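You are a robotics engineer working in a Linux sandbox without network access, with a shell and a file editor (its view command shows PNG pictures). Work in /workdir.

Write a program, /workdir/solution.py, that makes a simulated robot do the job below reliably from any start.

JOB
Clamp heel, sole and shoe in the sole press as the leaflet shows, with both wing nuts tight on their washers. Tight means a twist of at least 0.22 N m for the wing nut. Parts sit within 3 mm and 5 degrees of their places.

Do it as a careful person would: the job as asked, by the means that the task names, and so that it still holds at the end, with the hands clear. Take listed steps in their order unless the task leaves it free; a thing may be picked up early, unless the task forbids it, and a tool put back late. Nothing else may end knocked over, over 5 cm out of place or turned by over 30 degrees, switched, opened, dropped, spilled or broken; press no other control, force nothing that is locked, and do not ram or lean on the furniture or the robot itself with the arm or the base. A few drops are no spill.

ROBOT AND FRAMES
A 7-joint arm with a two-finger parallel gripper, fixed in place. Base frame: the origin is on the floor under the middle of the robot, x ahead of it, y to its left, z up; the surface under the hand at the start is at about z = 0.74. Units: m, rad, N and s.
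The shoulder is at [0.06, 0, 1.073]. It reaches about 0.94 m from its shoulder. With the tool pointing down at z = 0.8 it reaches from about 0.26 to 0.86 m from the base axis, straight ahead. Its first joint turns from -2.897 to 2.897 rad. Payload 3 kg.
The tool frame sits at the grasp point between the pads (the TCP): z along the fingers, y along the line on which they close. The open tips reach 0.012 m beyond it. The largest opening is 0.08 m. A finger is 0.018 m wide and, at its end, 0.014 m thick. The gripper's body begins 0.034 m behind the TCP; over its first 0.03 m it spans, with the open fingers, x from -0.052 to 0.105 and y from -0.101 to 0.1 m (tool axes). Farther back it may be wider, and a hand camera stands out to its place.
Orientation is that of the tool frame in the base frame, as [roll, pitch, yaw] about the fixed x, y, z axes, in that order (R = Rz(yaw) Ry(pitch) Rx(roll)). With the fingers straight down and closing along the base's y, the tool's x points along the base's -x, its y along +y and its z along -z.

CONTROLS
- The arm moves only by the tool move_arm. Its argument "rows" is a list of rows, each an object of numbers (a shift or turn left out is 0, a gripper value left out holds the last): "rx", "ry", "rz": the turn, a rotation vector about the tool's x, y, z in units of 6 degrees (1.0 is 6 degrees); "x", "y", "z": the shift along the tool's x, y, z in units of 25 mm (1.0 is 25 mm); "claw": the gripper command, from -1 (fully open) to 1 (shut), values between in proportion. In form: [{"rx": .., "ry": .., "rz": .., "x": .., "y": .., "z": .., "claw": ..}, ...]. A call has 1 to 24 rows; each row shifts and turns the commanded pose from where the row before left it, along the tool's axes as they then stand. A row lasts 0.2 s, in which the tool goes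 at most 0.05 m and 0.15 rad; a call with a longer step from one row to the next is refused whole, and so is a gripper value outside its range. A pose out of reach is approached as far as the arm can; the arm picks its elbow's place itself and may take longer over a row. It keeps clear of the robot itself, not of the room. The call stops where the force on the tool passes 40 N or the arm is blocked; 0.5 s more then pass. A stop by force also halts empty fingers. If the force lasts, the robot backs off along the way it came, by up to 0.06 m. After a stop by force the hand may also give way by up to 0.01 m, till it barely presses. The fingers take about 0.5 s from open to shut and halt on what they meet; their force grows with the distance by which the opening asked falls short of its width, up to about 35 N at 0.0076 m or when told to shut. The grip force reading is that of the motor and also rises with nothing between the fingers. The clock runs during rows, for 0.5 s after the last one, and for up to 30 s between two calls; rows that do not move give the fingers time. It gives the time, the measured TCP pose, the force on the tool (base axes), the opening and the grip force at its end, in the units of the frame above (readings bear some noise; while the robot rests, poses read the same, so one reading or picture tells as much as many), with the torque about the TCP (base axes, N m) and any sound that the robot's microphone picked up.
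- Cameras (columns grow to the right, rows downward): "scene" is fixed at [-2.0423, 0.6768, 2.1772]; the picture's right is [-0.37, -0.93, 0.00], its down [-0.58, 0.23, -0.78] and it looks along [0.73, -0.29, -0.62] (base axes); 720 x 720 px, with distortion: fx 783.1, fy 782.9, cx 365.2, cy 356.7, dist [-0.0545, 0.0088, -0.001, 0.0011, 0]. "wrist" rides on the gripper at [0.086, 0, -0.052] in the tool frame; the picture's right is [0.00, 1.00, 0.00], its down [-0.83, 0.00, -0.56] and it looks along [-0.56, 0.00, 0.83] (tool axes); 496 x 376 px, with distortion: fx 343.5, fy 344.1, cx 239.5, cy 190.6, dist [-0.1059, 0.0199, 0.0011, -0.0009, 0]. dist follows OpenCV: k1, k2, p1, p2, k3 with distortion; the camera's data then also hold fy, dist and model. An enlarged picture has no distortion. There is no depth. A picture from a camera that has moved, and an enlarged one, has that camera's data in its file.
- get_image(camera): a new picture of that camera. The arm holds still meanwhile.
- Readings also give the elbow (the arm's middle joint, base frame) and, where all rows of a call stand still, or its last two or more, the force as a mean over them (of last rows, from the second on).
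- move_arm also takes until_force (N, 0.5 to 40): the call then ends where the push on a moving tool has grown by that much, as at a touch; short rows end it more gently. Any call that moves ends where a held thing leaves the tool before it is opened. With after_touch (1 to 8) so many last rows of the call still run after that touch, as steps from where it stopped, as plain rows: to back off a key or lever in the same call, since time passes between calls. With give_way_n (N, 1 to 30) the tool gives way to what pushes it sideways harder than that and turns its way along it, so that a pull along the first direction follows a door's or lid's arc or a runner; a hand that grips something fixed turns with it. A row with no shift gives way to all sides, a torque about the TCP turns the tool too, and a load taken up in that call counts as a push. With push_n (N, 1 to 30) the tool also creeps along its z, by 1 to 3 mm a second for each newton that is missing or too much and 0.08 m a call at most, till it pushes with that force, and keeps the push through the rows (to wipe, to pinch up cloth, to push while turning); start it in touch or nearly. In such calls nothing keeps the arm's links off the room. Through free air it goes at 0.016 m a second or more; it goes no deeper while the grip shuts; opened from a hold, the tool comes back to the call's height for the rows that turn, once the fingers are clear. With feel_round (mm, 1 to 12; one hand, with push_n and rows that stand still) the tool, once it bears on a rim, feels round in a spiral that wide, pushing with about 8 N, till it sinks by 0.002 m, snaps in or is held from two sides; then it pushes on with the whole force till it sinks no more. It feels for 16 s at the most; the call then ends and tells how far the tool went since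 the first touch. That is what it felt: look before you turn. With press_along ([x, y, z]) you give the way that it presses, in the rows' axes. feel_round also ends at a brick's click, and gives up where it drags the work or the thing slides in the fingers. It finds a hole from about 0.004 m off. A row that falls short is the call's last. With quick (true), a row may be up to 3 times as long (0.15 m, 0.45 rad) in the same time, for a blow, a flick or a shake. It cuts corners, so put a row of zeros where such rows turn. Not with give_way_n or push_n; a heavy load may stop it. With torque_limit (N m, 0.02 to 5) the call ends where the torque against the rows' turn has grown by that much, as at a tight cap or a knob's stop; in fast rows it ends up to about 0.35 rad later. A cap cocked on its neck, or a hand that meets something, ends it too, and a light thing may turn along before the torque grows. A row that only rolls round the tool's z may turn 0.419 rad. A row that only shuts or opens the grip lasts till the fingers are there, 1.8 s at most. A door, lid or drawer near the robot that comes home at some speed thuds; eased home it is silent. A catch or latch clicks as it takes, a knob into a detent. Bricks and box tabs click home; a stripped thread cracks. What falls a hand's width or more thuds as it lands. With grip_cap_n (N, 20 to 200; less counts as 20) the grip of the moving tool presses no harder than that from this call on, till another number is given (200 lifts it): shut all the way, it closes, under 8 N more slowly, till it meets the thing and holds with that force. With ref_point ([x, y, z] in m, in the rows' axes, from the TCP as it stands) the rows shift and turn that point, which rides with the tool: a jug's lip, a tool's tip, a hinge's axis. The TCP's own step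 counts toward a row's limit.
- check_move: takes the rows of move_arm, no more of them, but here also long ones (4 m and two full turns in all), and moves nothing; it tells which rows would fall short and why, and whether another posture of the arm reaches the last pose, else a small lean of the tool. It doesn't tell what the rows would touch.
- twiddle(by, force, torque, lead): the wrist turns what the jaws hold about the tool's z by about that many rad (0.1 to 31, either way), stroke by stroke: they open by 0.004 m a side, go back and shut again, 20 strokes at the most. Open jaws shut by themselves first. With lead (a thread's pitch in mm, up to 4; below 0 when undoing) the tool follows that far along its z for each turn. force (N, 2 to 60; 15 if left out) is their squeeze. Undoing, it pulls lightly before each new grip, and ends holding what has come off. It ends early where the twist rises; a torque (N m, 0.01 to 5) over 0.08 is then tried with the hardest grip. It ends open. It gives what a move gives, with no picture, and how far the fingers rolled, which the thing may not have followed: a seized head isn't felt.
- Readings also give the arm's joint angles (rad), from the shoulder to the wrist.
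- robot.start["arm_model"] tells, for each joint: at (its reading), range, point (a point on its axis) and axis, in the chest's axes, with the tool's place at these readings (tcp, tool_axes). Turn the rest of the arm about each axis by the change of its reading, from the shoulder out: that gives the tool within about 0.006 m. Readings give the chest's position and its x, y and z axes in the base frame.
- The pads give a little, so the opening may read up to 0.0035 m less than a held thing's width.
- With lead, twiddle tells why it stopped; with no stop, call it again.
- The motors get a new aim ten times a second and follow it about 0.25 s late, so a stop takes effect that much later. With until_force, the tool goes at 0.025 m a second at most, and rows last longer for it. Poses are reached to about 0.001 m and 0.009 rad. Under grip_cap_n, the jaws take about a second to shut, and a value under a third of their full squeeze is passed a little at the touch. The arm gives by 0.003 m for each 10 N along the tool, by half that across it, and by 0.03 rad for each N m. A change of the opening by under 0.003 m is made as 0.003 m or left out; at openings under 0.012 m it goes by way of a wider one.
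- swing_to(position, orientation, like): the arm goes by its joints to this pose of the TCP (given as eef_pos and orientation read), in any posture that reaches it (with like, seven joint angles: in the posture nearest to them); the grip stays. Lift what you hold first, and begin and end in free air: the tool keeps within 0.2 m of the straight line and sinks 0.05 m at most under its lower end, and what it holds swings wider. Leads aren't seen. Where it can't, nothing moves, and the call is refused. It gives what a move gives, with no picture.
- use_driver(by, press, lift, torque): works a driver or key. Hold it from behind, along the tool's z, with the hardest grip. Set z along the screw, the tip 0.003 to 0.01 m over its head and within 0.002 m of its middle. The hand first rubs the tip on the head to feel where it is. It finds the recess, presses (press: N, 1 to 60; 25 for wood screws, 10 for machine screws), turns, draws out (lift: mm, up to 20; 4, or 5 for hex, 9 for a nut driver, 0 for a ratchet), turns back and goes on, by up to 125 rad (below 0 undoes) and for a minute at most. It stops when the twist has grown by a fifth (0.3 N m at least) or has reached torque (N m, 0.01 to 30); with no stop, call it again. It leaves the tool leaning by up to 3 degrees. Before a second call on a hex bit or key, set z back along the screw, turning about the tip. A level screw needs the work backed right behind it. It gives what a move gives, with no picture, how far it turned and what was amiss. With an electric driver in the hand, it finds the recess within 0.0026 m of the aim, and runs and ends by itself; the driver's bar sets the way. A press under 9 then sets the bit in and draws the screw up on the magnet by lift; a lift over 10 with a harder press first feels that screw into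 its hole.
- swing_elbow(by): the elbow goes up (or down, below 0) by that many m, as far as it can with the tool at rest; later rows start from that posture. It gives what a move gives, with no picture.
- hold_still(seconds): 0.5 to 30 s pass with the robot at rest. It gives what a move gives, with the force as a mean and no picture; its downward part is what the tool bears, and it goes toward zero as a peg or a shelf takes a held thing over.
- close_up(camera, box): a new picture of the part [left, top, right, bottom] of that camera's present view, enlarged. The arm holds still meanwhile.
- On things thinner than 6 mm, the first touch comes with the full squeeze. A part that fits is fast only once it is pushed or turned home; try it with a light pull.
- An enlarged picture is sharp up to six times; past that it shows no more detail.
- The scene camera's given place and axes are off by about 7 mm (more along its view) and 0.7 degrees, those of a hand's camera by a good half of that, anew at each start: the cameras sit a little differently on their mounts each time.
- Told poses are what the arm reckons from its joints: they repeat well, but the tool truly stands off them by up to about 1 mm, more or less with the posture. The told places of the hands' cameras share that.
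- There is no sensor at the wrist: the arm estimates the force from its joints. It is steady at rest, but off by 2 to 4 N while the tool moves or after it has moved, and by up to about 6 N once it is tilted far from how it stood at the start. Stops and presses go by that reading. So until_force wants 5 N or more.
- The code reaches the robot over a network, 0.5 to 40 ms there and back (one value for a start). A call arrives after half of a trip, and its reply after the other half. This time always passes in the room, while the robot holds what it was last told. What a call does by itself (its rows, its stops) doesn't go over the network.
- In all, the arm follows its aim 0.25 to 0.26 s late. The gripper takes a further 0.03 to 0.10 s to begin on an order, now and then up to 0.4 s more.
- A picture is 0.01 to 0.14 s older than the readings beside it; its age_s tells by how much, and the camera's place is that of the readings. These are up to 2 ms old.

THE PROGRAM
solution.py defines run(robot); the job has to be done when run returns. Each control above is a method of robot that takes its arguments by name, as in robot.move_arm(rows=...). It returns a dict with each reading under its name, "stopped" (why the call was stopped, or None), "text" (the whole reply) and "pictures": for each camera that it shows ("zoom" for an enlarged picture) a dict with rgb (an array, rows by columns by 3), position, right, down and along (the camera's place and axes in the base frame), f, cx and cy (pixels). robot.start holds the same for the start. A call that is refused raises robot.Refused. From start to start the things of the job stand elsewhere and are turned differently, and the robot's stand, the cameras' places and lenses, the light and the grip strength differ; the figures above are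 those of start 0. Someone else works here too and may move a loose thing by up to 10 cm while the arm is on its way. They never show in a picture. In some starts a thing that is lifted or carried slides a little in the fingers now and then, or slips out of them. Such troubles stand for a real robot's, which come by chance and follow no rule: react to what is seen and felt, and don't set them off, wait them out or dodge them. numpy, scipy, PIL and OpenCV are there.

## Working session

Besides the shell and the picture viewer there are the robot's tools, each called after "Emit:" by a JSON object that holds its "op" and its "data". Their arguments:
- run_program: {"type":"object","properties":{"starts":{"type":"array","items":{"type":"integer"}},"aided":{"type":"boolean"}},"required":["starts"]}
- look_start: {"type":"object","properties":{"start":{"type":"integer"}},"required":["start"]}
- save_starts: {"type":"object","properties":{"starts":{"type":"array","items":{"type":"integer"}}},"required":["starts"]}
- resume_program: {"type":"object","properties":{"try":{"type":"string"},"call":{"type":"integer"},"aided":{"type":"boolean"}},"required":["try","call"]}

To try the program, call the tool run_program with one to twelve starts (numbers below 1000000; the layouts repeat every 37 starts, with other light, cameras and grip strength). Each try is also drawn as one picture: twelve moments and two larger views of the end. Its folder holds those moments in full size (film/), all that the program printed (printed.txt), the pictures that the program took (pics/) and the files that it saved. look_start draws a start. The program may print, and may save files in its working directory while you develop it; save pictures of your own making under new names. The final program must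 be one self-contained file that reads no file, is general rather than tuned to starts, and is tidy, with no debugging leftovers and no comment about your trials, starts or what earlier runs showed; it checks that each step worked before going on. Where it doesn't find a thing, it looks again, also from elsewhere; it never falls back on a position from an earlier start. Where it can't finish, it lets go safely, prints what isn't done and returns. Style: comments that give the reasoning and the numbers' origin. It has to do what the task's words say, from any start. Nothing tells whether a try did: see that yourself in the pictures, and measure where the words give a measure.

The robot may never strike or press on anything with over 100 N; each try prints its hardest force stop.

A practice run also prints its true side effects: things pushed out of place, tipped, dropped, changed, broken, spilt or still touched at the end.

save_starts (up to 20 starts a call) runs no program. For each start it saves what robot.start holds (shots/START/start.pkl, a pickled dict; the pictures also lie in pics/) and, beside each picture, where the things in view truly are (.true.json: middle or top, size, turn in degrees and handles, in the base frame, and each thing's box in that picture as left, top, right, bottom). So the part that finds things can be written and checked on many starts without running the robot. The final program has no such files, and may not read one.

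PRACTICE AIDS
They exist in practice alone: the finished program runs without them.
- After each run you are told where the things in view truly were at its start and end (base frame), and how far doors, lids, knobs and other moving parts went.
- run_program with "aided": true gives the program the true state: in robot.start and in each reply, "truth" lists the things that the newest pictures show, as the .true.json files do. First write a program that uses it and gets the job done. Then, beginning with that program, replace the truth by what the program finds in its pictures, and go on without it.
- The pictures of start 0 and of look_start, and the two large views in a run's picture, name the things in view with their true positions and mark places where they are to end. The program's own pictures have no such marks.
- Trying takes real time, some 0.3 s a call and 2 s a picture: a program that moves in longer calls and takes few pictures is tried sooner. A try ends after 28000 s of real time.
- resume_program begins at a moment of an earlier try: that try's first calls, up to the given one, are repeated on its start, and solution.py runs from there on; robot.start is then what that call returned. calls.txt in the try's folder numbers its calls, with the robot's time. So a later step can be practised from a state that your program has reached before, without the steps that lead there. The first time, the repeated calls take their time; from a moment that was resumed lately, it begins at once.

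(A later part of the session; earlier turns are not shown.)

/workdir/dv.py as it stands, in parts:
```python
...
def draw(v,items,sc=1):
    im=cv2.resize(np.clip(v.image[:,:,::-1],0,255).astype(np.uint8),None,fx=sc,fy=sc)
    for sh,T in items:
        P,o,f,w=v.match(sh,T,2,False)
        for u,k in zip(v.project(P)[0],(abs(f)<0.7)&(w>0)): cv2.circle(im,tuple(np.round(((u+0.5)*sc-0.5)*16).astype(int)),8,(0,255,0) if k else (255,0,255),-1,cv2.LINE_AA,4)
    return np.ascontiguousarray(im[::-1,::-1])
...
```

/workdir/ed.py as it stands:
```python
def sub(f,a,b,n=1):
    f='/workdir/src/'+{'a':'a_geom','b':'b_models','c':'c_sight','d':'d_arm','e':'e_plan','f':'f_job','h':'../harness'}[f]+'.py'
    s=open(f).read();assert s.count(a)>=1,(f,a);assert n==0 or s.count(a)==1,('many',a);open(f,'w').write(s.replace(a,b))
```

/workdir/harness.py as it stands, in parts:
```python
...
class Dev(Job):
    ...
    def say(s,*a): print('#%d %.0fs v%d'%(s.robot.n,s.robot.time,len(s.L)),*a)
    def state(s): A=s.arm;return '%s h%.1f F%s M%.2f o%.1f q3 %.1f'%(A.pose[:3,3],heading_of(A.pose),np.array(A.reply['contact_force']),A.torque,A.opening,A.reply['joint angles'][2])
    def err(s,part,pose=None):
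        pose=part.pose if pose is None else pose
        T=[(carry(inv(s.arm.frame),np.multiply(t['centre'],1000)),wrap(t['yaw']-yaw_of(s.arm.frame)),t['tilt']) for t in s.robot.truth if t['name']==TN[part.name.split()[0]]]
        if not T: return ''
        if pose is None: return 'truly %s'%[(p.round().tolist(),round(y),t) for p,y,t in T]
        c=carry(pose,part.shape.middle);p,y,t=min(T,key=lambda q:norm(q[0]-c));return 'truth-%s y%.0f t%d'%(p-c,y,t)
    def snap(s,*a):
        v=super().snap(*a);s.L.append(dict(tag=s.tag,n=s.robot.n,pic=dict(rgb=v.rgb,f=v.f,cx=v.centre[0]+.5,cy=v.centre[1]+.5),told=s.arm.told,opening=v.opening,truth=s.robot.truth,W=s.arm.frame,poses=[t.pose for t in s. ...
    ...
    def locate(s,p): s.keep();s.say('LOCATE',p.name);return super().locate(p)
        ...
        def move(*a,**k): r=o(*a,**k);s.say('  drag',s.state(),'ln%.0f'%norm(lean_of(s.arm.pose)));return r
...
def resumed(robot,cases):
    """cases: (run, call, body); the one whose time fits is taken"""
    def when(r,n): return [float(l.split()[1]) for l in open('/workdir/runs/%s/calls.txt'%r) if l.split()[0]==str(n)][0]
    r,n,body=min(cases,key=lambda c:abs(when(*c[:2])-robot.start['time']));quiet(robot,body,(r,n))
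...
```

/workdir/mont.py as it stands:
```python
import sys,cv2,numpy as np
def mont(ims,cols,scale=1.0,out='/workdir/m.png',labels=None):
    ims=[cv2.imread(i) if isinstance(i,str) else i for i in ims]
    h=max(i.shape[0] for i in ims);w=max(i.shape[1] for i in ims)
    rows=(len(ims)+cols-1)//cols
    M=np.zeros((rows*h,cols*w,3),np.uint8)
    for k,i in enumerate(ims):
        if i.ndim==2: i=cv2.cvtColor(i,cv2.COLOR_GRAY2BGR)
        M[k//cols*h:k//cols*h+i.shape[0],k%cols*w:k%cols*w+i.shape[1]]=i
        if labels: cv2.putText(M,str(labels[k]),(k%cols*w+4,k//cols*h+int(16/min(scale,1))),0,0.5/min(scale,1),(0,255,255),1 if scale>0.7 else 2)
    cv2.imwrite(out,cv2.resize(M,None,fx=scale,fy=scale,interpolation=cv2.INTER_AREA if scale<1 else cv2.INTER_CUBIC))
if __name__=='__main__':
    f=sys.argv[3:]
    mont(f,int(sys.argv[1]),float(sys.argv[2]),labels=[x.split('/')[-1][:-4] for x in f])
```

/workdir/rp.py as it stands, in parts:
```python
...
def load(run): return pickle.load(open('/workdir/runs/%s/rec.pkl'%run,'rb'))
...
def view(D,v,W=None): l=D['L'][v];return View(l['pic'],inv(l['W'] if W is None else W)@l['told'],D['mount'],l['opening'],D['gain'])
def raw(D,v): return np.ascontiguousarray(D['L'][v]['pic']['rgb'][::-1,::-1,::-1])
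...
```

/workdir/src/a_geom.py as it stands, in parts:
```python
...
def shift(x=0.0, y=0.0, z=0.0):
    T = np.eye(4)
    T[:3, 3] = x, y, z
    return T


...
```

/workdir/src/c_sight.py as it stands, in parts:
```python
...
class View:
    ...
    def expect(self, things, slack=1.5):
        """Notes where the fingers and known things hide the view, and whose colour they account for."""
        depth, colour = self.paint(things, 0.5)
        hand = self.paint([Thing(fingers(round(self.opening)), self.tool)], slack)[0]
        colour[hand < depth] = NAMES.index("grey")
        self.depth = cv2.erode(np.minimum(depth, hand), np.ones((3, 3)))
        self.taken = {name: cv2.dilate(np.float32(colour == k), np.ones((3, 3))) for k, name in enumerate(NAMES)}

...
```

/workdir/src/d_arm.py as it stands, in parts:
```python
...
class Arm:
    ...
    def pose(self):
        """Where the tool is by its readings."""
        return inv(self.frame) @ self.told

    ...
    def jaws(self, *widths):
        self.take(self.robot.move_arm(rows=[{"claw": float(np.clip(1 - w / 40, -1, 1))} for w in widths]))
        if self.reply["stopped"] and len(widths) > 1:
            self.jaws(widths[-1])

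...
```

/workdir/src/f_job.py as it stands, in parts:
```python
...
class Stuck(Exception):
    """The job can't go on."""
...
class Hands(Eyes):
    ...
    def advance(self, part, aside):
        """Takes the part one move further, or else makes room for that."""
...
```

View /workdir/m.png

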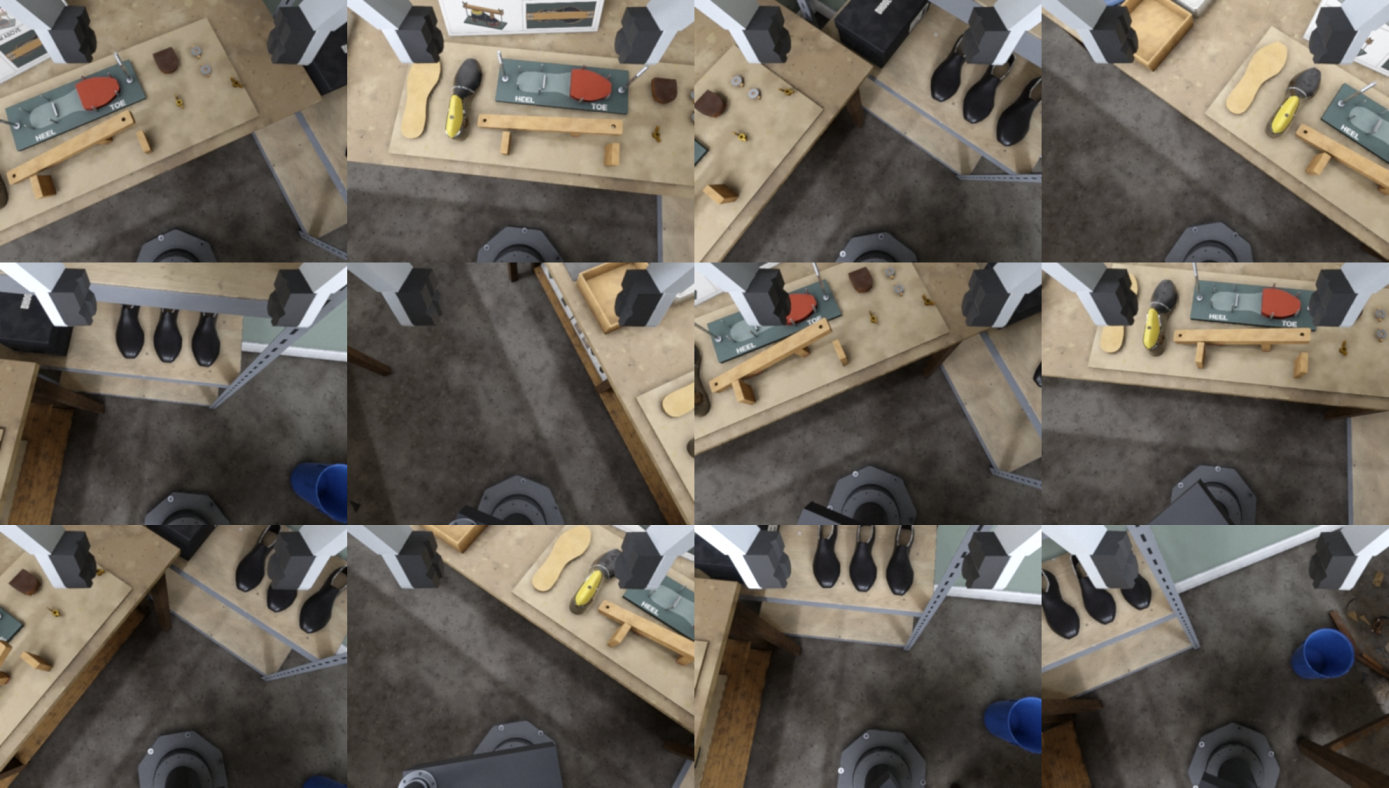

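```bash
cd /workdir && for s in 31 34; do echo == $s; grep -n "fitted\|DROP\|STOP\|FORCE\|Trying\|NOT" runs/029_start$s/log.txt | cut -c1-150 | tail -22; done
```

```text
== 31
10:   #43 STOP stopped in row 4: the held thing left the tool; the commanded pose is now the measured one
11:#43 99s v15 DROP put heel [255.5   3.2 128.1]
14:Trying again: a move was forced drop.
40:#136 292s v36 DROP put sole [-371.9  -76.8   66.4]
43:Trying again: a move was forced drop.
46:#151 320s v40   fitted 1 1 0.79
63:#204 437s v52 DROP put shoe [-247.  -112.3   98.3]
66:   #207 STOP stopped in row 11: the force on the tool passed its limit at 40 N (the readings are from after the stop); the 
68:Trying again: a move was forced drop.
71:#219 462s v56   fitted 2 2 0.90
88:#271 583s v69 DROP put bar [  5.6   0.5 171.7]
91:Trying again: a move was forced drop.
94:#289 620s v73   fitted 3 2 0.19
100:#306 673s v81   fitted 2 0 0.39
130:#444 1158s v144 NOT DONE the heel was not found
== 34
10:#44 107s v15 DROP put heel [ 300.6 -123.8   36.1]
13:Trying again: a move was forced drop.
19:Trying again: the heel is no longer where it was.
38:#128 316s v39 DROP put sole [-126.9 -128.6  102.2]
41:Trying again: a move was forced drop.
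44:#143 346s v43   fitted 1 1 0.77
58:#183 506s v53 DROP put shoe [-275.1  -51.7   56.5]
61:Trying again: a move was forced drop.
64:#197 534s v57   fitted 1 1 0.78
69:Trying again: the fingers missed the sole.
72:#225 632s v65   fitted 1 1 0.79
100:#311 820s v86 DROP put bar [  5.6   0.3 172.1]
103:Trying again: a move was forced drop.
106:#326 854s v90   fitted 3 0 0.30
127:#411 1174s v126 NOT DONE the heel was not found
```

```bash
cd /workdir && export OMP_NUM_THREADS=1 OPENBLAS_NUM_THREADS=1 && sed -n 60,68p runs/029_start31/log.txt | cut -c1-170;  sed -n 86,102p runs/029_start31/log.txt | cut -c1-170; cat > t1.py <<'E'
from rp import *
ims=[]
D=load('029_start31')
ims+=[raw(D,i) for i in (70,71,78,79)]
D=load('029_start34')
ims+=[raw(D,i) for i in (87,88)]
mont(ims,3,1)
E
python t1.py
```

```text
#192 414s v51 pick shoe w46 c5 tw146 ln0 tips
#203 434s v52   picked [-0.1 -0.5 -0. ] [-252.   -95.    47.9] h-90.0 F[-0.3  1.  -3.3] M-0.12 o44.8 q3 0.3
#203 434s v52 put (0.0 0.0 36.3 y0.0 t0.0) ln0
#204 437s v52 DROP put shoe [-247.  -112.3   98.3]
#205 438s v52   travel failed (-212.0 114.3 3.9 y-22.8 t0.3) [-247.  -112.1   98.4] h-157.2 F[1.  1.9 0.7] M0.07 o79.7 q3 0.1 [1.243, 0.457, 0.136, 2.073, -0.11, 0.621, -
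#205 438s v52   down (-213.7 -100.7 62.6 y22.8 t0.3) [-247.  -112.1   98.4] h-157.2 F[1.  1.9 0.7] M0.07 o79.7 q3 0.1
   #207 STOP stopped in row 11: the force on the tool passed its limit at 40 N (the readings are from after the stop); the 
#207 442s v52   travel failed (-4.6 -9.7 -0.6 y7.5 t0.4) [-262.   -99.3   60.5] h-97.5 F[0.2 1.4 1.3] M0.04 o79.7 q3 0.3 [1.077, 0.604, 0.311, 1.979, -0.312, 0.609, -2.20
Trying again: a move was forced drop.
#270 579s v69   picked [-0.   0.7 -0. ] [   5.3 -168.8   79.5] h-180.0 F[-0.6  0.  -1.5] M-0.14 o32.0 q3 -0.5
#270 579s v69 put (0.0 0.0 114.8 y0.0 t0.0) ln0
#271 583s v69 DROP put bar [  5.6   0.5 171.7]
#272 584s v69   travel failed (0.7 -0.4 -0.3 y0.0 t0.1) [  5.7   0.4 171.8] h180.0 F[-0.6  1.4  0.8] M0.20 o80.0 q3 -0.6 [1.442, 0.414, -0.559, 1.995, 0.298, 0.815, -1.64
#272 584s v69   down (0.6 0.4 160.2 y-0.0 t0.1) [  5.7   0.4 171.8] h180.0 F[-0.6  1.4  0.8] M0.20 o80.0 q3 -0.6
Trying again: a move was forced drop.
#278 602s v69 LOCATE bar
#289 620s v73   fixtures (-0.0 0.0 0.0 y-0.0 t0.0) (0.0 0.0 0.0 y-0.0 t0.0)
#289 620s v73   fitted 3 2 0.19
#289 620s v73 survey [[-87, 2], [0, 0], None, [1, 0], [345, -50], [46, -15], [432, -86], [317, -156]]
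#297 652s v77   refit (-0.0 -0.3 0.0 y-0.1 t0.0)
#297 652s v77 inspect bar True 0.89 (0.9 1.5 114.5 y0.0 t0.0) truth-[-0.4  0.6  0.1] y0 t0
#297 652s v77 LOCATE shoe
#306 673s v81   fixtures (0.0 0.0 0.0 y0.0 t0.0) (0.0 0.0 0.0 y-0.0 t0.0)
#306 673s v81   fitted 2 0 0.39
#306 673s v81 survey [None, [-585, -77], None, [1, 1], [345, -49], [48, -17], [431, -85], [317, -154]]
#314 705s v85   fixtures (0.0 0.0 0.0 y0.0 t0.0) (0.0 0.0 0.0 y-0.0 t0.0)
```

View /workdir/m.png

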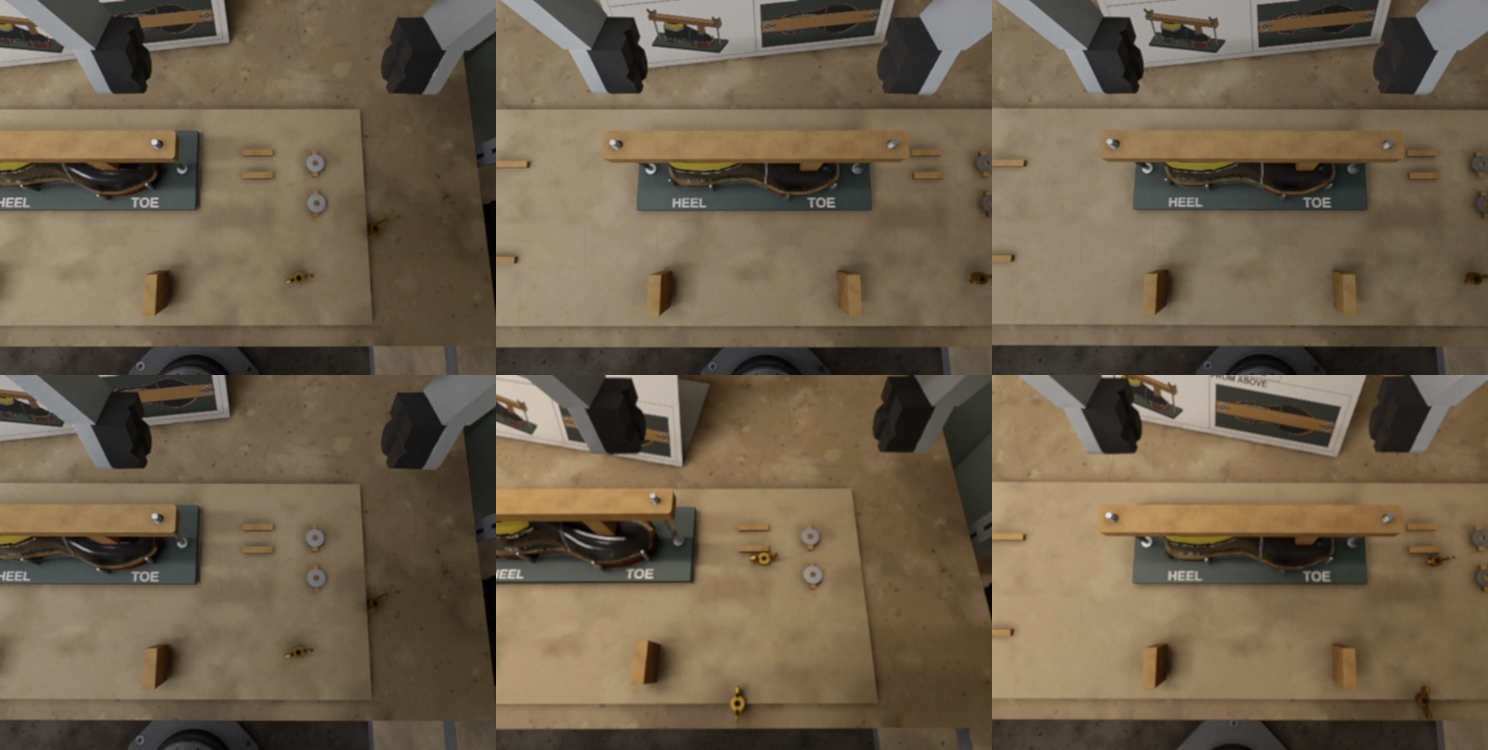

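```bash
cd /workdir && for s in 36 29; do echo == $s; grep -n "pick \|put \|DROP\|STOP\|FORCE\|Trying\|NOT\|inspect" runs/029_start$s/log.txt | cut -c1-140 | head -36; done
```

```text
== 36
6:#31 76s v14 inspect heel True 0.89 (243.8 88.3 0.4 y-74.1 t0.0) truth-[ 0.7 -0.3 -0.3] y-74 t0
7:#31 76s v14 pick heel w58 c5 tw34 ln0 
9:#42 96s v15 put (-87.0 0.0 14.6 y0.0 t0.0) ln0
10:#43 99s v15 DROP put heel [212.2 -75.6  69.2]
13:Trying again: a move was forced drop.
17:#63 160s v22 inspect heel True 0.82 (246.5 -35.8 5.7 y-66.5 t7.8) truth-[ 0.7  0.3 -0.5] y-66 t7
18:#63 160s v22 pick heel w58 c5 tw46 ln8 
20:#74 179s v23 put (-87.0 0.0 14.6 y0.0 t0.0) ln0
26:#90 207s v27 inspect heel True 0.83 (-87.3 -0.2 15.1 y-0.2 t0.0) truth-[ 0.5  1.  -0.8] y-0 t0
28:#99 223s v30 inspect sole True 0.89 (-365.4 -60.2 8.4 y90.1 t0.0) truth-[ 0.   1.  -0.1] y90 t0
29:#99 223s v30 pick sole w53 c8 tw140 ln0 
31:#110 244s v31 put (0.0 0.0 30.5 y0.0 t0.0) ln0
32:#111 248s v31 DROP put sole [-154.9 -130.6  102.4]
35:Trying again: a move was forced drop.
40:#132 308s v38 inspect sole True 0.90 (-193.4 -167.6 1.0 y59.8 t0.0) truth-[ 0.4  0.7 -0.7] y60 t0
41:#132 308s v38 pick sole w58 c14 tw-69 ln0 
43:#144 342s v39 put (490.0 -150.0 -9.0 y90.0 t0.0) ln0
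44:   #146 STOP stopped in row 3: the force on the tool passed its limit at 40 N (the readings are from after the stop); the c
47:   #147 STOP stopped in row 1: the force on the tool passed its limit at 40 N (the readings are from after the stop); the c
48:   #148 STOP stopped in row 1: the force on the tool passed its limit at 40 N (the readings are from after the stop); the c
49:   #149 STOP stopped in row 1: the force on the tool passed its limit at 40 N (the readings are from after the stop); the c
50:Trying again: a move was stopped in row 3: the force on the tool passed its limit at 40 N (the readings are from after the stop).
55:#166 405s v46 inspect sole True 0.93 (214.4 -89.2 0.3 y1.2 t0.0) truth-[ 0.1 -0.4  0. ] y1 t0
56:#166 405s v46 pick sole w53 c9 tw122 ln0 tips
58:#178 425s v47 put (0.0 0.0 30.5 y0.0 t0.0) ln0
64:#193 451s v51 inspect sole True 0.90 (-0.4 0.3 31.2 y0.2 t0.0) truth-[ 1.1  0.3 -0.8] y-0 t0
66:#199 462s v54 inspect shoe True 0.75 (-250.0 -59.8 0.5 y89.9 t0.0) truth-[ 0.1 -0.9  0.4] y90 t0
67:#199 462s v54 pick shoe w46 c5 tw155 ln0 tips
69:#210 483s v55 put (0.0 0.0 36.3 y0.0 t0.0) ln0
70:#211 484s v55 DROP put shoe [-245.7 -127.5  108.7]
73:Trying again: a move was forced drop.
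78:#232 540s v62 inspect shoe True 0.73 (-250.0 -59.0 0.3 y89.5 t0.0) truth-[ 0.2 -0.3  0.6] y90 t0
79:#232 540s v62 pick shoe w46 c5 tw155 ln0 tips
81:#245 567s v63 put (0.0 0.0 36.3 y0.0 t0.0) ln0
87:#261 595s v67 inspect shoe True 0.82 (0.7 0.0 36.7 y-0.3 t0.0) truth-[-0.7  0.4  0.1] y-0 t0
92:#278 643s v75 inspect bar False 0.22 None truly [([262.0, -651.0, -715.0], 98, 180)]
== 29
6:#38 90s v17 inspect bar True 0.91 (-10.3 -187.4 15.0 y26.4 t91.6) truth-[0.4 0.3 0.9] y26 t90
7:#38 90s v17 pick bar w18 c4 tw118 ln2 
9:#50 118s v18 put (0.0 -168.7 66.3 y0.0 t40.0) ln50
10:#51 121s v18 DROP put bar [   6.  -172.3  107.5]
13:Trying again: a move was forced drop.
17:#77 193s v26 inspect bar True 0.94 (-2.4 -185.2 35.8 y14.8 t30.8) truth-[ 0.  -0.1  0.8] y15 t31
18:#77 193s v26 pick bar w22 c19 tw22 ln17 tips
20:#89 216s v27 put (0.0 -168.6 58.2 y0.0 t8.0) ln32
23:   #97 FORCE [-14.4, 13.3, 1.7]
25:#106 247s v32 inspect bar True 0.92 (5.0 -174.0 55.8 y0.2 t0.0) truth-[ 0.1  0.1 -0. ] y0 t0
27:#112 264s v35 inspect heel True 0.85 (264.5 11.1 8.7 y90.1 t0.0) truth-[-0.5  1.1 -0.4] y90 t0
28:#112 264s v35 pick heel w58 c5 tw23 ln0 
30:#123 285s v36 put (330.0 -170.0 0.0 y0.0 t0.0) ln0
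31:#124 287s v36 DROP put heel [271.6  13.1 127.3]
34:Trying again: a move was forced drop.
38:#148 350s v43 inspect heel True 0.84 (270.7 7.6 8.2 y83.0 t0.0) truth-[-0.4  0.9  0.1] y83 t0
39:#148 350s v43 pick heel w58 c6 tw196 ln0 
41:#159 372s v44 put (-87.0 0.0 14.6 y0.0 t0.0) ln0
44:   #168 STOP stopped in row 4: it sank and bears again, or is held from two sides; the commanded pose is now the measured o
45:   #169 STOP stopped in row 4: it sank and bears again, or is held from two sides; the commanded pose is now the measured o
47:Trying again: the heel did not go down.
51:#190 460s v52 inspect heel True 0.85 (270.2 3.6 8.5 y81.3 t0.0) truth-[-0.9  1.  -0. ] y81 t0
52:#190 460s v52 pick heel w58 c6 tw195 ln0 
54:#201 482s v53 put (-87.0 0.0 14.6 y0.0 t0.0) ln0
55:   #202 STOP stopped in row 8: the held thing left the tool; the commanded pose is now the measured one
58:Trying again: a move was stopped in row 8: the held thing left the tool.
62:#219 534s v60 inspect heel True 0.79 (287.7 -40.7 4.8 y77.0 t8.2) truth-[-0.2  1.3 -0.3] y77 t7
63:#219 534s v60 pick heel w58 c9 tw194 ln8 
65:#230 554s v61 put (-87.0 0.0 14.6 y0.0 t0.0) ln0
68:   #239 STOP stopped in row 4: it sank and bears again, or is held from two sides; the commanded pose is now the measured o
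69:   #240 STOP stopped in row 4: it sank and bears again, or is held from two sides; the commanded pose is now the measured o
71:Trying again: the heel did not go down.
75:#264 652s v69 inspect heel True 0.83 (287.1 -49.9 0.4 y81.0 t0.0) truth-[-0.1  1.3  0.2] y81 t0
76:#264 652s v69 pick heel w58 c8 tw198 ln0 
78:#275 673s v70 put (-87.0 0.0 14.6 y0.0 t0.0) ln0
81:   #284 STOP stopped in row 4: it sank and bears again, or is held from two sides; the commanded pose is now the measured o
```

```bash
cd /workdir && export OMP_NUM_THREADS=1 OPENBLAS_NUM_THREADS=1 && sed -n 41,46p runs/029_start36/log.txt | cut -c1-230; echo; sed -n 39,46p runs/029_start29/log.txt | cut -c1-200; cat > t1.py <<'E'
from rp import *
ims=[]
D=load('029_start36')
ims+=[raw(D,i) for i in (36,38,42)]
D=load('029_start29')
ims+=[raw(D,i) for i in (43,44,61)]
mont(ims,3,1)
E
python t1.py
```

```text
#132 308s v38 pick sole w58 c14 tw-69 ln0 
#144 342s v39   picked [-0.3 -0.4 -0.2] [-229.5 -225.9   25.5] h59.7 F[-0.3  1.  -0.9] M0.11 o56.4 q3 0.1
#144 342s v39 put (490.0 -150.0 -9.0 y90.0 t0.0) ln0
   #146 STOP stopped in row 3: the force on the tool passed its limit at 40 N (the readings are from after the stop); the c
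#146 349s v39   travel failed (-94.8 267.2 -83.5 y93.0 t1.1) [ 222.  -123.2  106.7] h-3.0 F[-2.6 -0.4 -1.9] M0.14 o56.4 q3 -0.3 [0.649, 0.175, -0.267, 2.524, 0.129, 0.436, 1.108]
#146 349s v39   down (289.9 -127.4 94.4 y-3.0 t1.1) [ 222.  -123.2  106.7] h-3.0 F[-2.6 -0.4 -1.9] M0.14 o56.4 q3 -0.3

#148 350s v43 pick heel w58 c6 tw196 ln0 
#159 372s v44   picked [-0.   1.4 -0.1] [270.7  14.3  35.4] h-97.0 F[ 0.1  0.5 -0.8] M-0.15 o56.8 q3 0.5
#159 372s v44 put (-87.0 0.0 14.6 y0.0 t0.0) ln0
#162 380s v45   load 0.50 [-0.6  0.   0.3] [ 0.  -0.  -0.1] truth-[-1.4  0.8  1. ] y0 t1
#162 380s v45   refit (-0.3 -0.5 -0.1 y0.0 t0.0)
   #168 STOP stopped in row 4: it sank and bears again, or is held from two sides; the commanded pose is now the measured o
   #169 STOP stopped in row 4: it sank and bears again, or is held from two sides; the commanded pose is now the measured o
#169 399s v45   down (-81.0 -0.7 22.5 y0.7 t3.9) [-74.4   0.1  37.6] h-179.4 F[1.6 2.1 2.2] M-0.05 o56.8 q3 0.5
```

View /workdir/m.png

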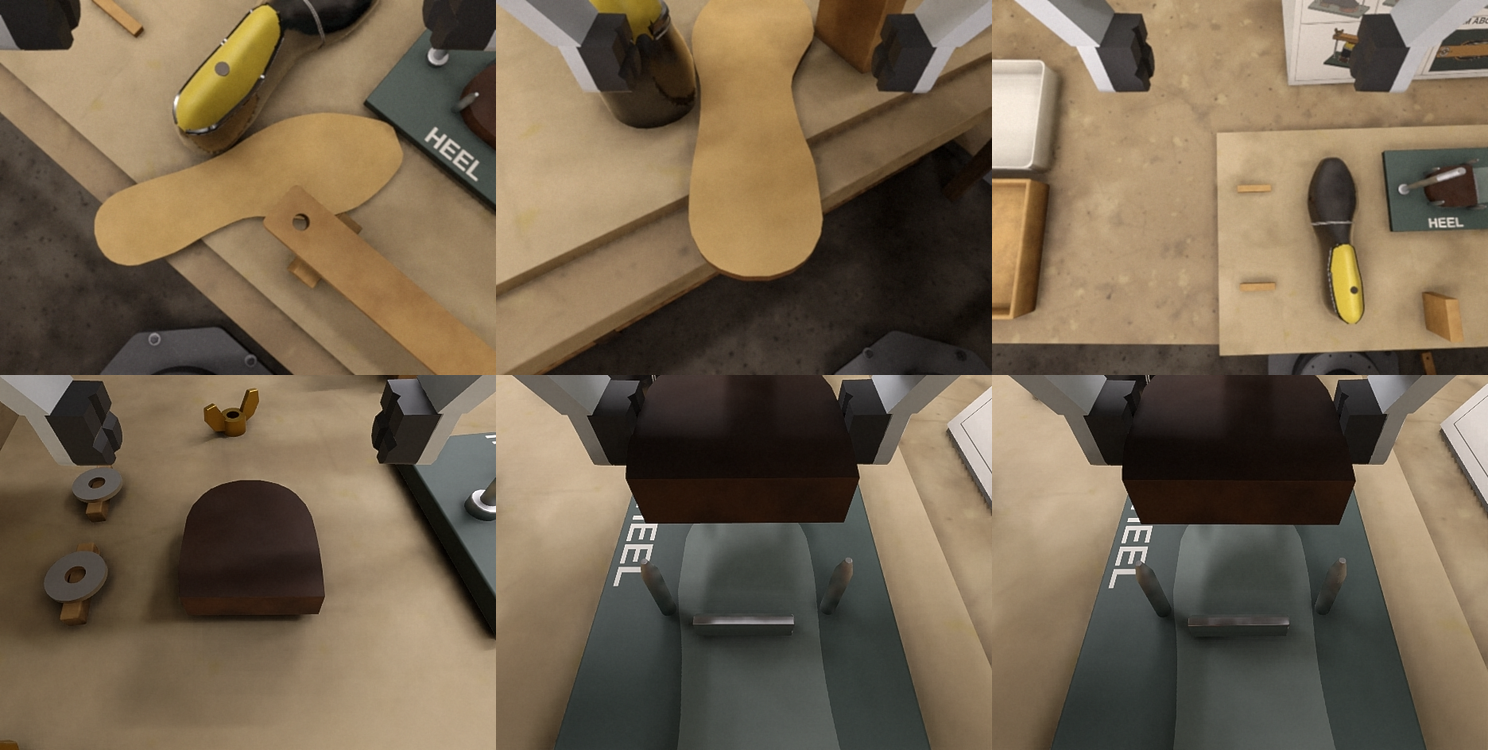

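```bash
cd /workdir && grep -h "  down (-8[0-9]" runs/0{19,20,21,23,24,25,29}*/log.txt | awk '{for(i=1;i<=NF;i++) if($i ~ /^h-?[0-9]/) h=$i; print (h ~ /^h-?1[0-9][0-9]/ ? "rev" : "fwd"), ($7<17?"ok":"high")}' | sort | uniq -c; grep -h "  down (-\?[0-9]\.[0-9] -\?[0-9]\.[0-9] [23][0-9]" runs/0{19,20,21,23,24,25,29}*/log.txt | awk '{for(i=1;i<=NF;i++) if($i ~ /^h-?[0-9]/) h=$i; print (h ~ /^h-?1[0-9][0-9]/ ? "rev" : "fwd"), int($7/3)*3}' | sort | uniq -c; grep -n "LOCATE heel" runs/029_start29/log.txt | head -3; sed -n 160,170p runs/029_start29/calls.txt
```

```text
      3 rev high
     25 rev ok
      1 fwd 30
      1 fwd 36
      4 rev 27
     15 rev 30
      1 rev 33
     17 rev 36
      1 rev 39
26:#106 247s v32 LOCATE heel
35:#131 301s v36 LOCATE heel
48:#175 417s v45 LOCATE heel
160 377.2 s move_arm
161 380.1 s move_arm
162 380.1 s close_up
163 381.6 s move_arm
164 382.6 s move_arm
165 383.5 s move_arm
166 384.4 s move_arm
167 386.0 s move_arm
168 391.9 s move_arm
169 398.7 s move_arm
170 401.1 s move_armgrep: runs/020*/log.txt: No such file or directory
grep: runs/020*/log.txt: No such file or directory
```

```bash
cd /workdir && grep -h -B3 "  down (-8[0-9]" runs/0{19,29}*/log.txt | grep "load\|down" | cut -c1-130 | head -44
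```

```text
#86 193s v26   load [-0.9  0.1  0.1] [ 0.  0. -0.] truth-[-0.7  0.6  0.3] y0 t1
#91 202s v26   down (-87.3 -0.1 14.4 y0.0 t0.3) [-81.4   0.6  28.8] h-180.0 F[0.2 0.5 2.1] M0.15 o57.0 q3 0.3
#91 200s v28   load [ 0.3 -0.   0.1] [ 0.   0.  -0.1] truth-[ 0.6  0.  -0.7] y-0 t1
#96 208s v28   down (-87.9 0.1 15.1 y-0.1 t0.2) [-83.1   0.6  29.7] h179.7 F[-0.4 -1.9  3.3] M-0.02 o57.0 q3 0.2
#209 478s v72   load [-0.  -0.   0.2] [-0.   0.   0.2] truth-[-0.4 -0.5  0.4] y-1 t0
#214 486s v72   down (-86.9 -0.4 14.1 y0.4 t0.2) [-81.8   0.2  29.7] h-179.4 F[ 1.2 -0.7  0.9] M-0.11 o56.7 q3 0.5
#81 184s v26   load [-0.3  0.1  0.1] [-0.  0.  0.] truth-[-0.1  0.7 -0. ] y-1 t1
#86 193s v26   down (-87.3 1.0 14.4 y-0.3 t0.2) [-81.9   1.6  30. ] h179.8 F[-1.   0.4 -1.3] M0.02 o56.6 q3 0.4
#117 242s v35   load [-0.2 -0.1  0.2] [-0.  -0.   0.2] truth-[-0.7 -0.2  0.5] y-1 t0
#122 251s v35   down (-87.7 0.2 14.2 y0.2 t0.3) [-82.5   0.7  29.5] h-179.6 F[0.8 0.4 2.8] M0.20 o56.8 q3 0.4
#90 201s v26   load [-0.2  0.2  0.2] [-0. -0.  0.] truth-[ 0.3 -0.4 -0.4] y-0 t1
#95 210s v26   down (-87.1 -0.5 14.0 y-0.2 t0.2) [-82.    0.2  28.9] h179.8 F[0.  0.1 1. ] M0.14 o56.8 q3 0.4
#52 115s v18   load [0.4 0.  0.2] [ 0. -0.  0.] truth-[ 0.7  0.6 -0.3] y-0 t0
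#57 124s v18   down (-87.3 -0.1 14.5 y0.1 t0.2) [-82.6   0.6  29.1] h-179.9 F[-0.6 -1.5 -0.3] M-0.01 o57.0 q3 -0.0
#91 193s v27   load [-0.6  0.1  0.3] [ 0. -0.  0.] truth-[ 0.4  0.2 -0.3] y-1 t1
#96 202s v27   down (-87.2 0.0 14.6 y0.3 t0.2) [-81.6   0.7  29.7] h-179.7 F[ 0.3 -1.7 -0.3] M0.08 o56.6 q3 0.5
#109 244s v34   load [-0.5  0.   0.2] [-0. -0.  0.] truth-[-0.5 -0.1 -0.8] y-0 t0
#114 253s v34   down (-86.7 0.8 14.4 y-0.1 t0.3) [-81.1   1.4  30.4] h179.9 F[-1.3 -0.4  3.6] M0.09 o56.8 q3 0.4
#48 112s v17   load [0.1 0.  0.1] [-0. -0.  0.] truth-[-0.2  0.2  0.1] y0 t0
#53 120s v17   down (-87.4 0.0 16.8 y0.3 t0.3) [-82.5   0.8  32. ] h-179.7 F[-0.3 -1.4  1.3] M0.06 o56.8 q3 0.4
#179 417s v49   load 0.43 [-0.3 -0.   0.2] [-0.  0. -0.] truth-[ 0.4 -0.4 -0. ] y0 t0
#184 426s v49   down (-86.6 -0.4 14.0 y-0.2 t0.1) [-81.3   0.2  28.9] h179.8 F[-0.5 -1.6 -1.3] M0.00 o56.9 q3 0.4
#80 190s v25   load 0.46 [-0.1  0.1  0.3] [-0.  0. -0.] truth-[ 0.2  0.6 -0.2] y-0 t1
#85 198s v25   down (-87.0 0.8 14.6 y-0.3 t0.4) [-81.8   1.3  34.1] h179.7 F[ 0.  -0.8  2.1] M0.11 o56.4 q3 0.6
#78 184s v24   load 0.54 [0.3 0.1 0.3] [ 0.  -0.  -0.1] truth-[ 0.8  0.3 -0.1] y-0 t0
#83 192s v24   down (-87.3 -0.1 14.5 y-0.3 t0.1) [-81.8   0.6  29.8] h179.6 F[-0.5 -0.8  2.5] M0.12 o56.9 q3 0.3
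#169 399s v45   down (-81.0 -0.7 22.5 y0.7 t3.9) [-74.4   0.1  37.6] h-179.4 F[1.6 2.1 2.2] M-0.05 o56.8 q3 0.5
#240 586s v62   down (-86.0 -4.5 29.9 y5.4 t3.7) [-80.3  -2.8  45. ] h-174.5 F[ 1.3  2.3 -1.4] M0.04 o56.8 q3 0.6
#285 701s v71   down (-82.0 0.5 22.4 y-0.7 t6.0) [-75.7  -0.2  37.1] h179.1 F[1.7 1.7 0. ] M0.08 o56.8 q3 0.2
#105 235s v29   load 0.51 [ 0.3 -0.1  0.2] [-0. -0. -0.] truth-[-0.5 -0.3 -0.3] y0 t0
#110 244s v29   down (-87.1 1.2 14.1 y0.2 t0.2) [-82.4   1.7  30.3] h-179.8 F[-0.5  0.   3.5] M0.19 o57.0 q3 -0.0
#169 402s v47   load 0.48 [-0.4 -0.   0.1] [-0.   0.   0.2] truth-[-0.7 -0.3  0. ] y-1 t0
#174 411s v47   down (-87.2 1.0 14.2 y0.2 t0.0) [-81.8   1.7  29. ] h-179.6 F[1.2 0.7 3.1] M0.03 o56.8 q3 0.2
#97 255s v32   load 0.46 [0.2 0.  0.3] [-0. -0.  0.] truth-[-0.9  0.2 -0.3] y0 t0
#102 264s v32   down (-86.5 -0.0 14.2 y0.3 t0.3) [-81.8   0.6  29.4] h-179.7 F[-0.7 -1.2  0.7] M0.30 o57.0 q3 0.3
#141 347s v38   load 0.53 [0.2 0.1 0.2] [-0. -0.  0.] truth-[-0.3 -0.5 -0.5] y-0 t0
#146 356s v38   down (-87.2 0.6 14.5 y-0.2 t0.1) [-82.5   1.3  30.4] h179.9 F[-0.3  1.3  2.9] M-0.01 o57.0 q3 0.2
#77 185s v24   load 0.50 [-0.7 -0.   0.2] [-0.   0.   0.2] truth-[0.4 0.6 0.2] y-1 t1
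#82 194s v24   down (-86.7 0.3 14.2 y0.3 t0.3) [-81.    0.9  30. ] h-179.6 F[-0.6  0.   0.7] M0.11 o56.9 q3 0.3
```

```bash
cd /workdir && python - <<'E'
from ed import sub
sub('h',"if r>2.4 and not s.load: s.say","if r>(3.5 if s.load else 2.4): s.say")
sub('h',"J.arm.jaws(80);J.arm.reply['stopped']='forced drop'","J.arm.jaws(80);J.load=None;J.arm.reply['stopped']='forced drop'")
E
grep "load " runs/029_start29/log.txt | head -5 | cut -c1-120
cat > solution.py <<'E'
import sys; sys.path.insert(0,"/workdir")
from harness import *
def body(J):
    p=J.parts[0];A=J.arm
    def feel(w):
        J.say('stopped',J.state(),A.reply['text'][:300]);J.snap();J.snap((-59,33,45),40);J.snap((-59,-30,45),40)
        J.say(J.err(p,A.pose@J.load.pose))
        for k in range(6):
            A.move(shift(z=-1)@A.target,settle=2);J.say(J.state())
            if norm(A.reply['contact_force'])>12: break
        raise Stuck('x')
    A.feel=feel
    J.locate(p);J.advance(p,False)
def run(robot): resumed(robot,[('029_start29',131,body)])
E
```

```text
#91 219s v28   load 0.90 [-1.5  0.3  7.1] [0.  2.  0.1] truth-[ 0.3 -0.3  8.6] y0 t7
#162 380s v45   load 0.50 [-0.6  0.   0.3] [ 0.  -0.  -0.1] truth-[-1.4  0.8  1. ] y0 t1
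#233 562s v62   load 0.48 [-0.1  0.   0.4] [-0.  -0.   0.1] truth-[-1.9 -0.2  0. ] y0 t1
#278 680s v71   load 0.47 [-0.3  0.   0.3] [ 0. -0. -0.] truth-[-1.2  0.   0.5] y0 t0
#407 1016s v104   load 0.54 [-0.2 -0.2  0.1] [ 0.   0.1 -0.1] truth-[ 0.2 -0.3 -0.5] y61 t0
```

Emit:
{"op": "resume_program", "data": {"try": "029_start29", "call": 131, "aided": true}}

```text
start 29: the program ran to its end; ended at 399 s after 47 calls; force stops 0; side effects: none; picture: runs/030_start29/film.png
truly, at the start (base frame, m): heel block middle [0.722, 0.271, 0.765], turned 45.0 degrees; leather sole middle [0.231, 0.663, 0.76], turned 45.0 degrees; small patent shoe middle [0.305, 0.597, 0.784], turned -131.0 degrees; press bar middle [0.397, 0.336, 0.765], turned -19.0 degrees; press washer middle [0.783, 0.21, 0.758], turned -45.0 degrees; press washer middle [0.74, 0.168, 0.758], turned -45.0 degrees; wing nut middle [0.645, 0.186, 0.76], turned -15.0 degrees; wing nut middle [0.851, 0.261, 0.76], turned 27.0 degrees
truly, at the end (base frame, m): heel block middle [0.474, 0.506, 0.771], turned -46.0 degrees; leather sole middle [0.233, 0.659, 0.76], turned 45.0 degrees; small patent shoe middle [0.308, 0.594, 0.784], turned -131.0 degrees; press bar middle [0.412, 0.32, 0.789], turned -45.0 degrees; press washer middle [0.787, 0.208, 0.758], turned -45.0 degrees; press washer middle [0.745, 0.166, 0.758], turned -45.0 degrees; wing nut middle [0.649, 0.183, 0.76], turned -15.0 degrees; wing nut middle [0.855, 0.259, 0.76], turned 27.0 degrees; sole press middle [0.535, 0.444, 0.821], turned -45.0 degrees; press board middle [0.493, 0.401, 0.772], turned -45.0 degrees; sole press leaflet middle [0.701, 0.617, 0.873], turned -45.0 degrees
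#176 394s v12 NOT DONE x
```

```bash
cd /workdir && export OMP_NUM_THREADS=1 OPENBLAS_NUM_THREADS=1 && tail -22 runs/030_start29/log.txt | cut -c1-200; cat > t1.py <<'E'
from rp import *
D=load('030_start29');n=len(D['L'])
mont([raw(D,i) for i in range(n-3,n)],3,1)
E
python t1.py
```

```text
#162 381s v9   load 0.48 [0.5 0.  0.4] [-0. -0.  0.] truth-[-1.3  0.3 -0.3] y0 t0
#162 381s v9   refit (-0.4 -0.5 -0.1 y0.0 t0.0)
#167 387s v9   short 36.4 [-82.2   1.1  64.1] h-179.8 F[0.7 1.7 0.3] M-0.05 o56.8 q3 0.4
#167 387s v9 stopped [-82.2   1.1  64.1] h-179.8 F[0.7 1.7 0.3] M-0.05 o56.8 q3 0.4 time: 387.4
eef_pos: [0.474, 0.5052, 0.8127]
orientation: [3.141, 0.005, -0.785]
contact_force: [0.7, 1.7, 0.3]
moment: [-0.07, 0.19, -0.05]
opening: 0.0568
grasp_force: 28.3
joint angles: [0.473, 0.737, 0.445, 1.78, -0.443, 0.724, -1.203]
elbow: [0.282, 0.1529, 1.257]
joints allow a turn about the 
#170 387s v12 truth-[-1.7  0.5 -0.1] y0 t1
#171 389s v12 [-82.2   1.3  64. ] h-179.8 F[0.6 2.4 2.3] M-0.03 o56.8 q3 0.4
#172 390s v12 [-82.2   1.1  64.1] h-179.8 F[-0.1  1.3  5. ] M-0.03 o56.8 q3 0.4
#173 391s v12 [-82.2   1.3  64. ] h-179.8 F[-0.4  0.8  6.5] M-0.01 o56.8 q3 0.4
#174 392s v12 [-82.2   1.2  63.8] h-179.9 F[0.8 1.2 7.6] M-0.08 o56.8 q3 0.4
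#175 393s v12 [-82.2   1.1  62.7] h-179.8 F[1.1 0.9 9. ] M-0.06 o56.8 q3 0.4
#176 394s v12 [-81.9   1.1  61.3] h-179.8 F[2.5 0.3 8. ] M-0.07 o56.8 q3 0.4
#176 394s v12   down (-86.5 0.5 45.7 y0.2 t0.3) [-81.9   1.1  61.3] h-179.8 F[2.5 0.3 8. ] M-0.07 o56.8 q3 0.4
#176 394s v12 NOT DONE x
```

View /workdir/m.png

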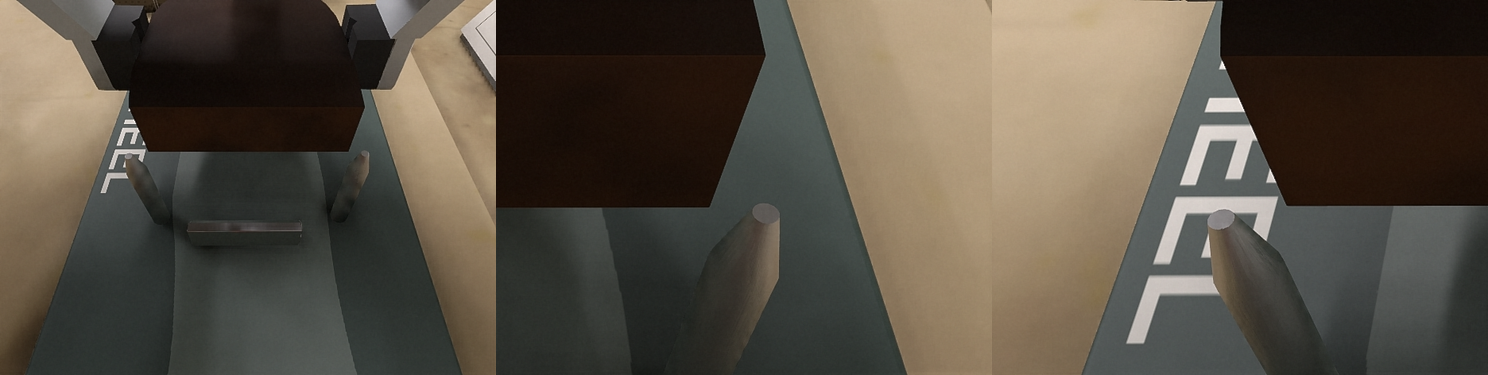

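```bash
cd /workdir && export OMP_NUM_THREADS=1 OPENBLAS_NUM_THREADS=1 && cat > t1.py <<'E'
from rp import *
D=load('030_start29');n=len(D['L']);ims=[]
for i in (n-4,n-3):
    v=view(D,i);v.expect([]);T=v.tool@D['L'][i]['load'];ims.append(draw(v,[(HEEL,T),(PRESS,np.eye(4))],2)[:480,150:850])
D=load('029_start35');i=[k for k,l in enumerate(D['L']) if l['tag']=='put heel'][0]
v=view(D,i);v.expect([]);T=v.tool@D['L'][i]['load'];ims.append(draw(v,[(HEEL,T),(PRESS,np.eye(4))],2)[:480,150:850])
D=load('030_start29');i=[k for k,l in enumerate(D['L']) if l['tag']=='pick heel'][0]
v=view(D,i);v.expect([]);T=D['L'][i+1]['poses'][3];ims.append(draw(v,[(HEEL,T)],2)[100:580,150:850])
mont(ims,2,1)
E
python t1.py
```

```text
(no output)
```

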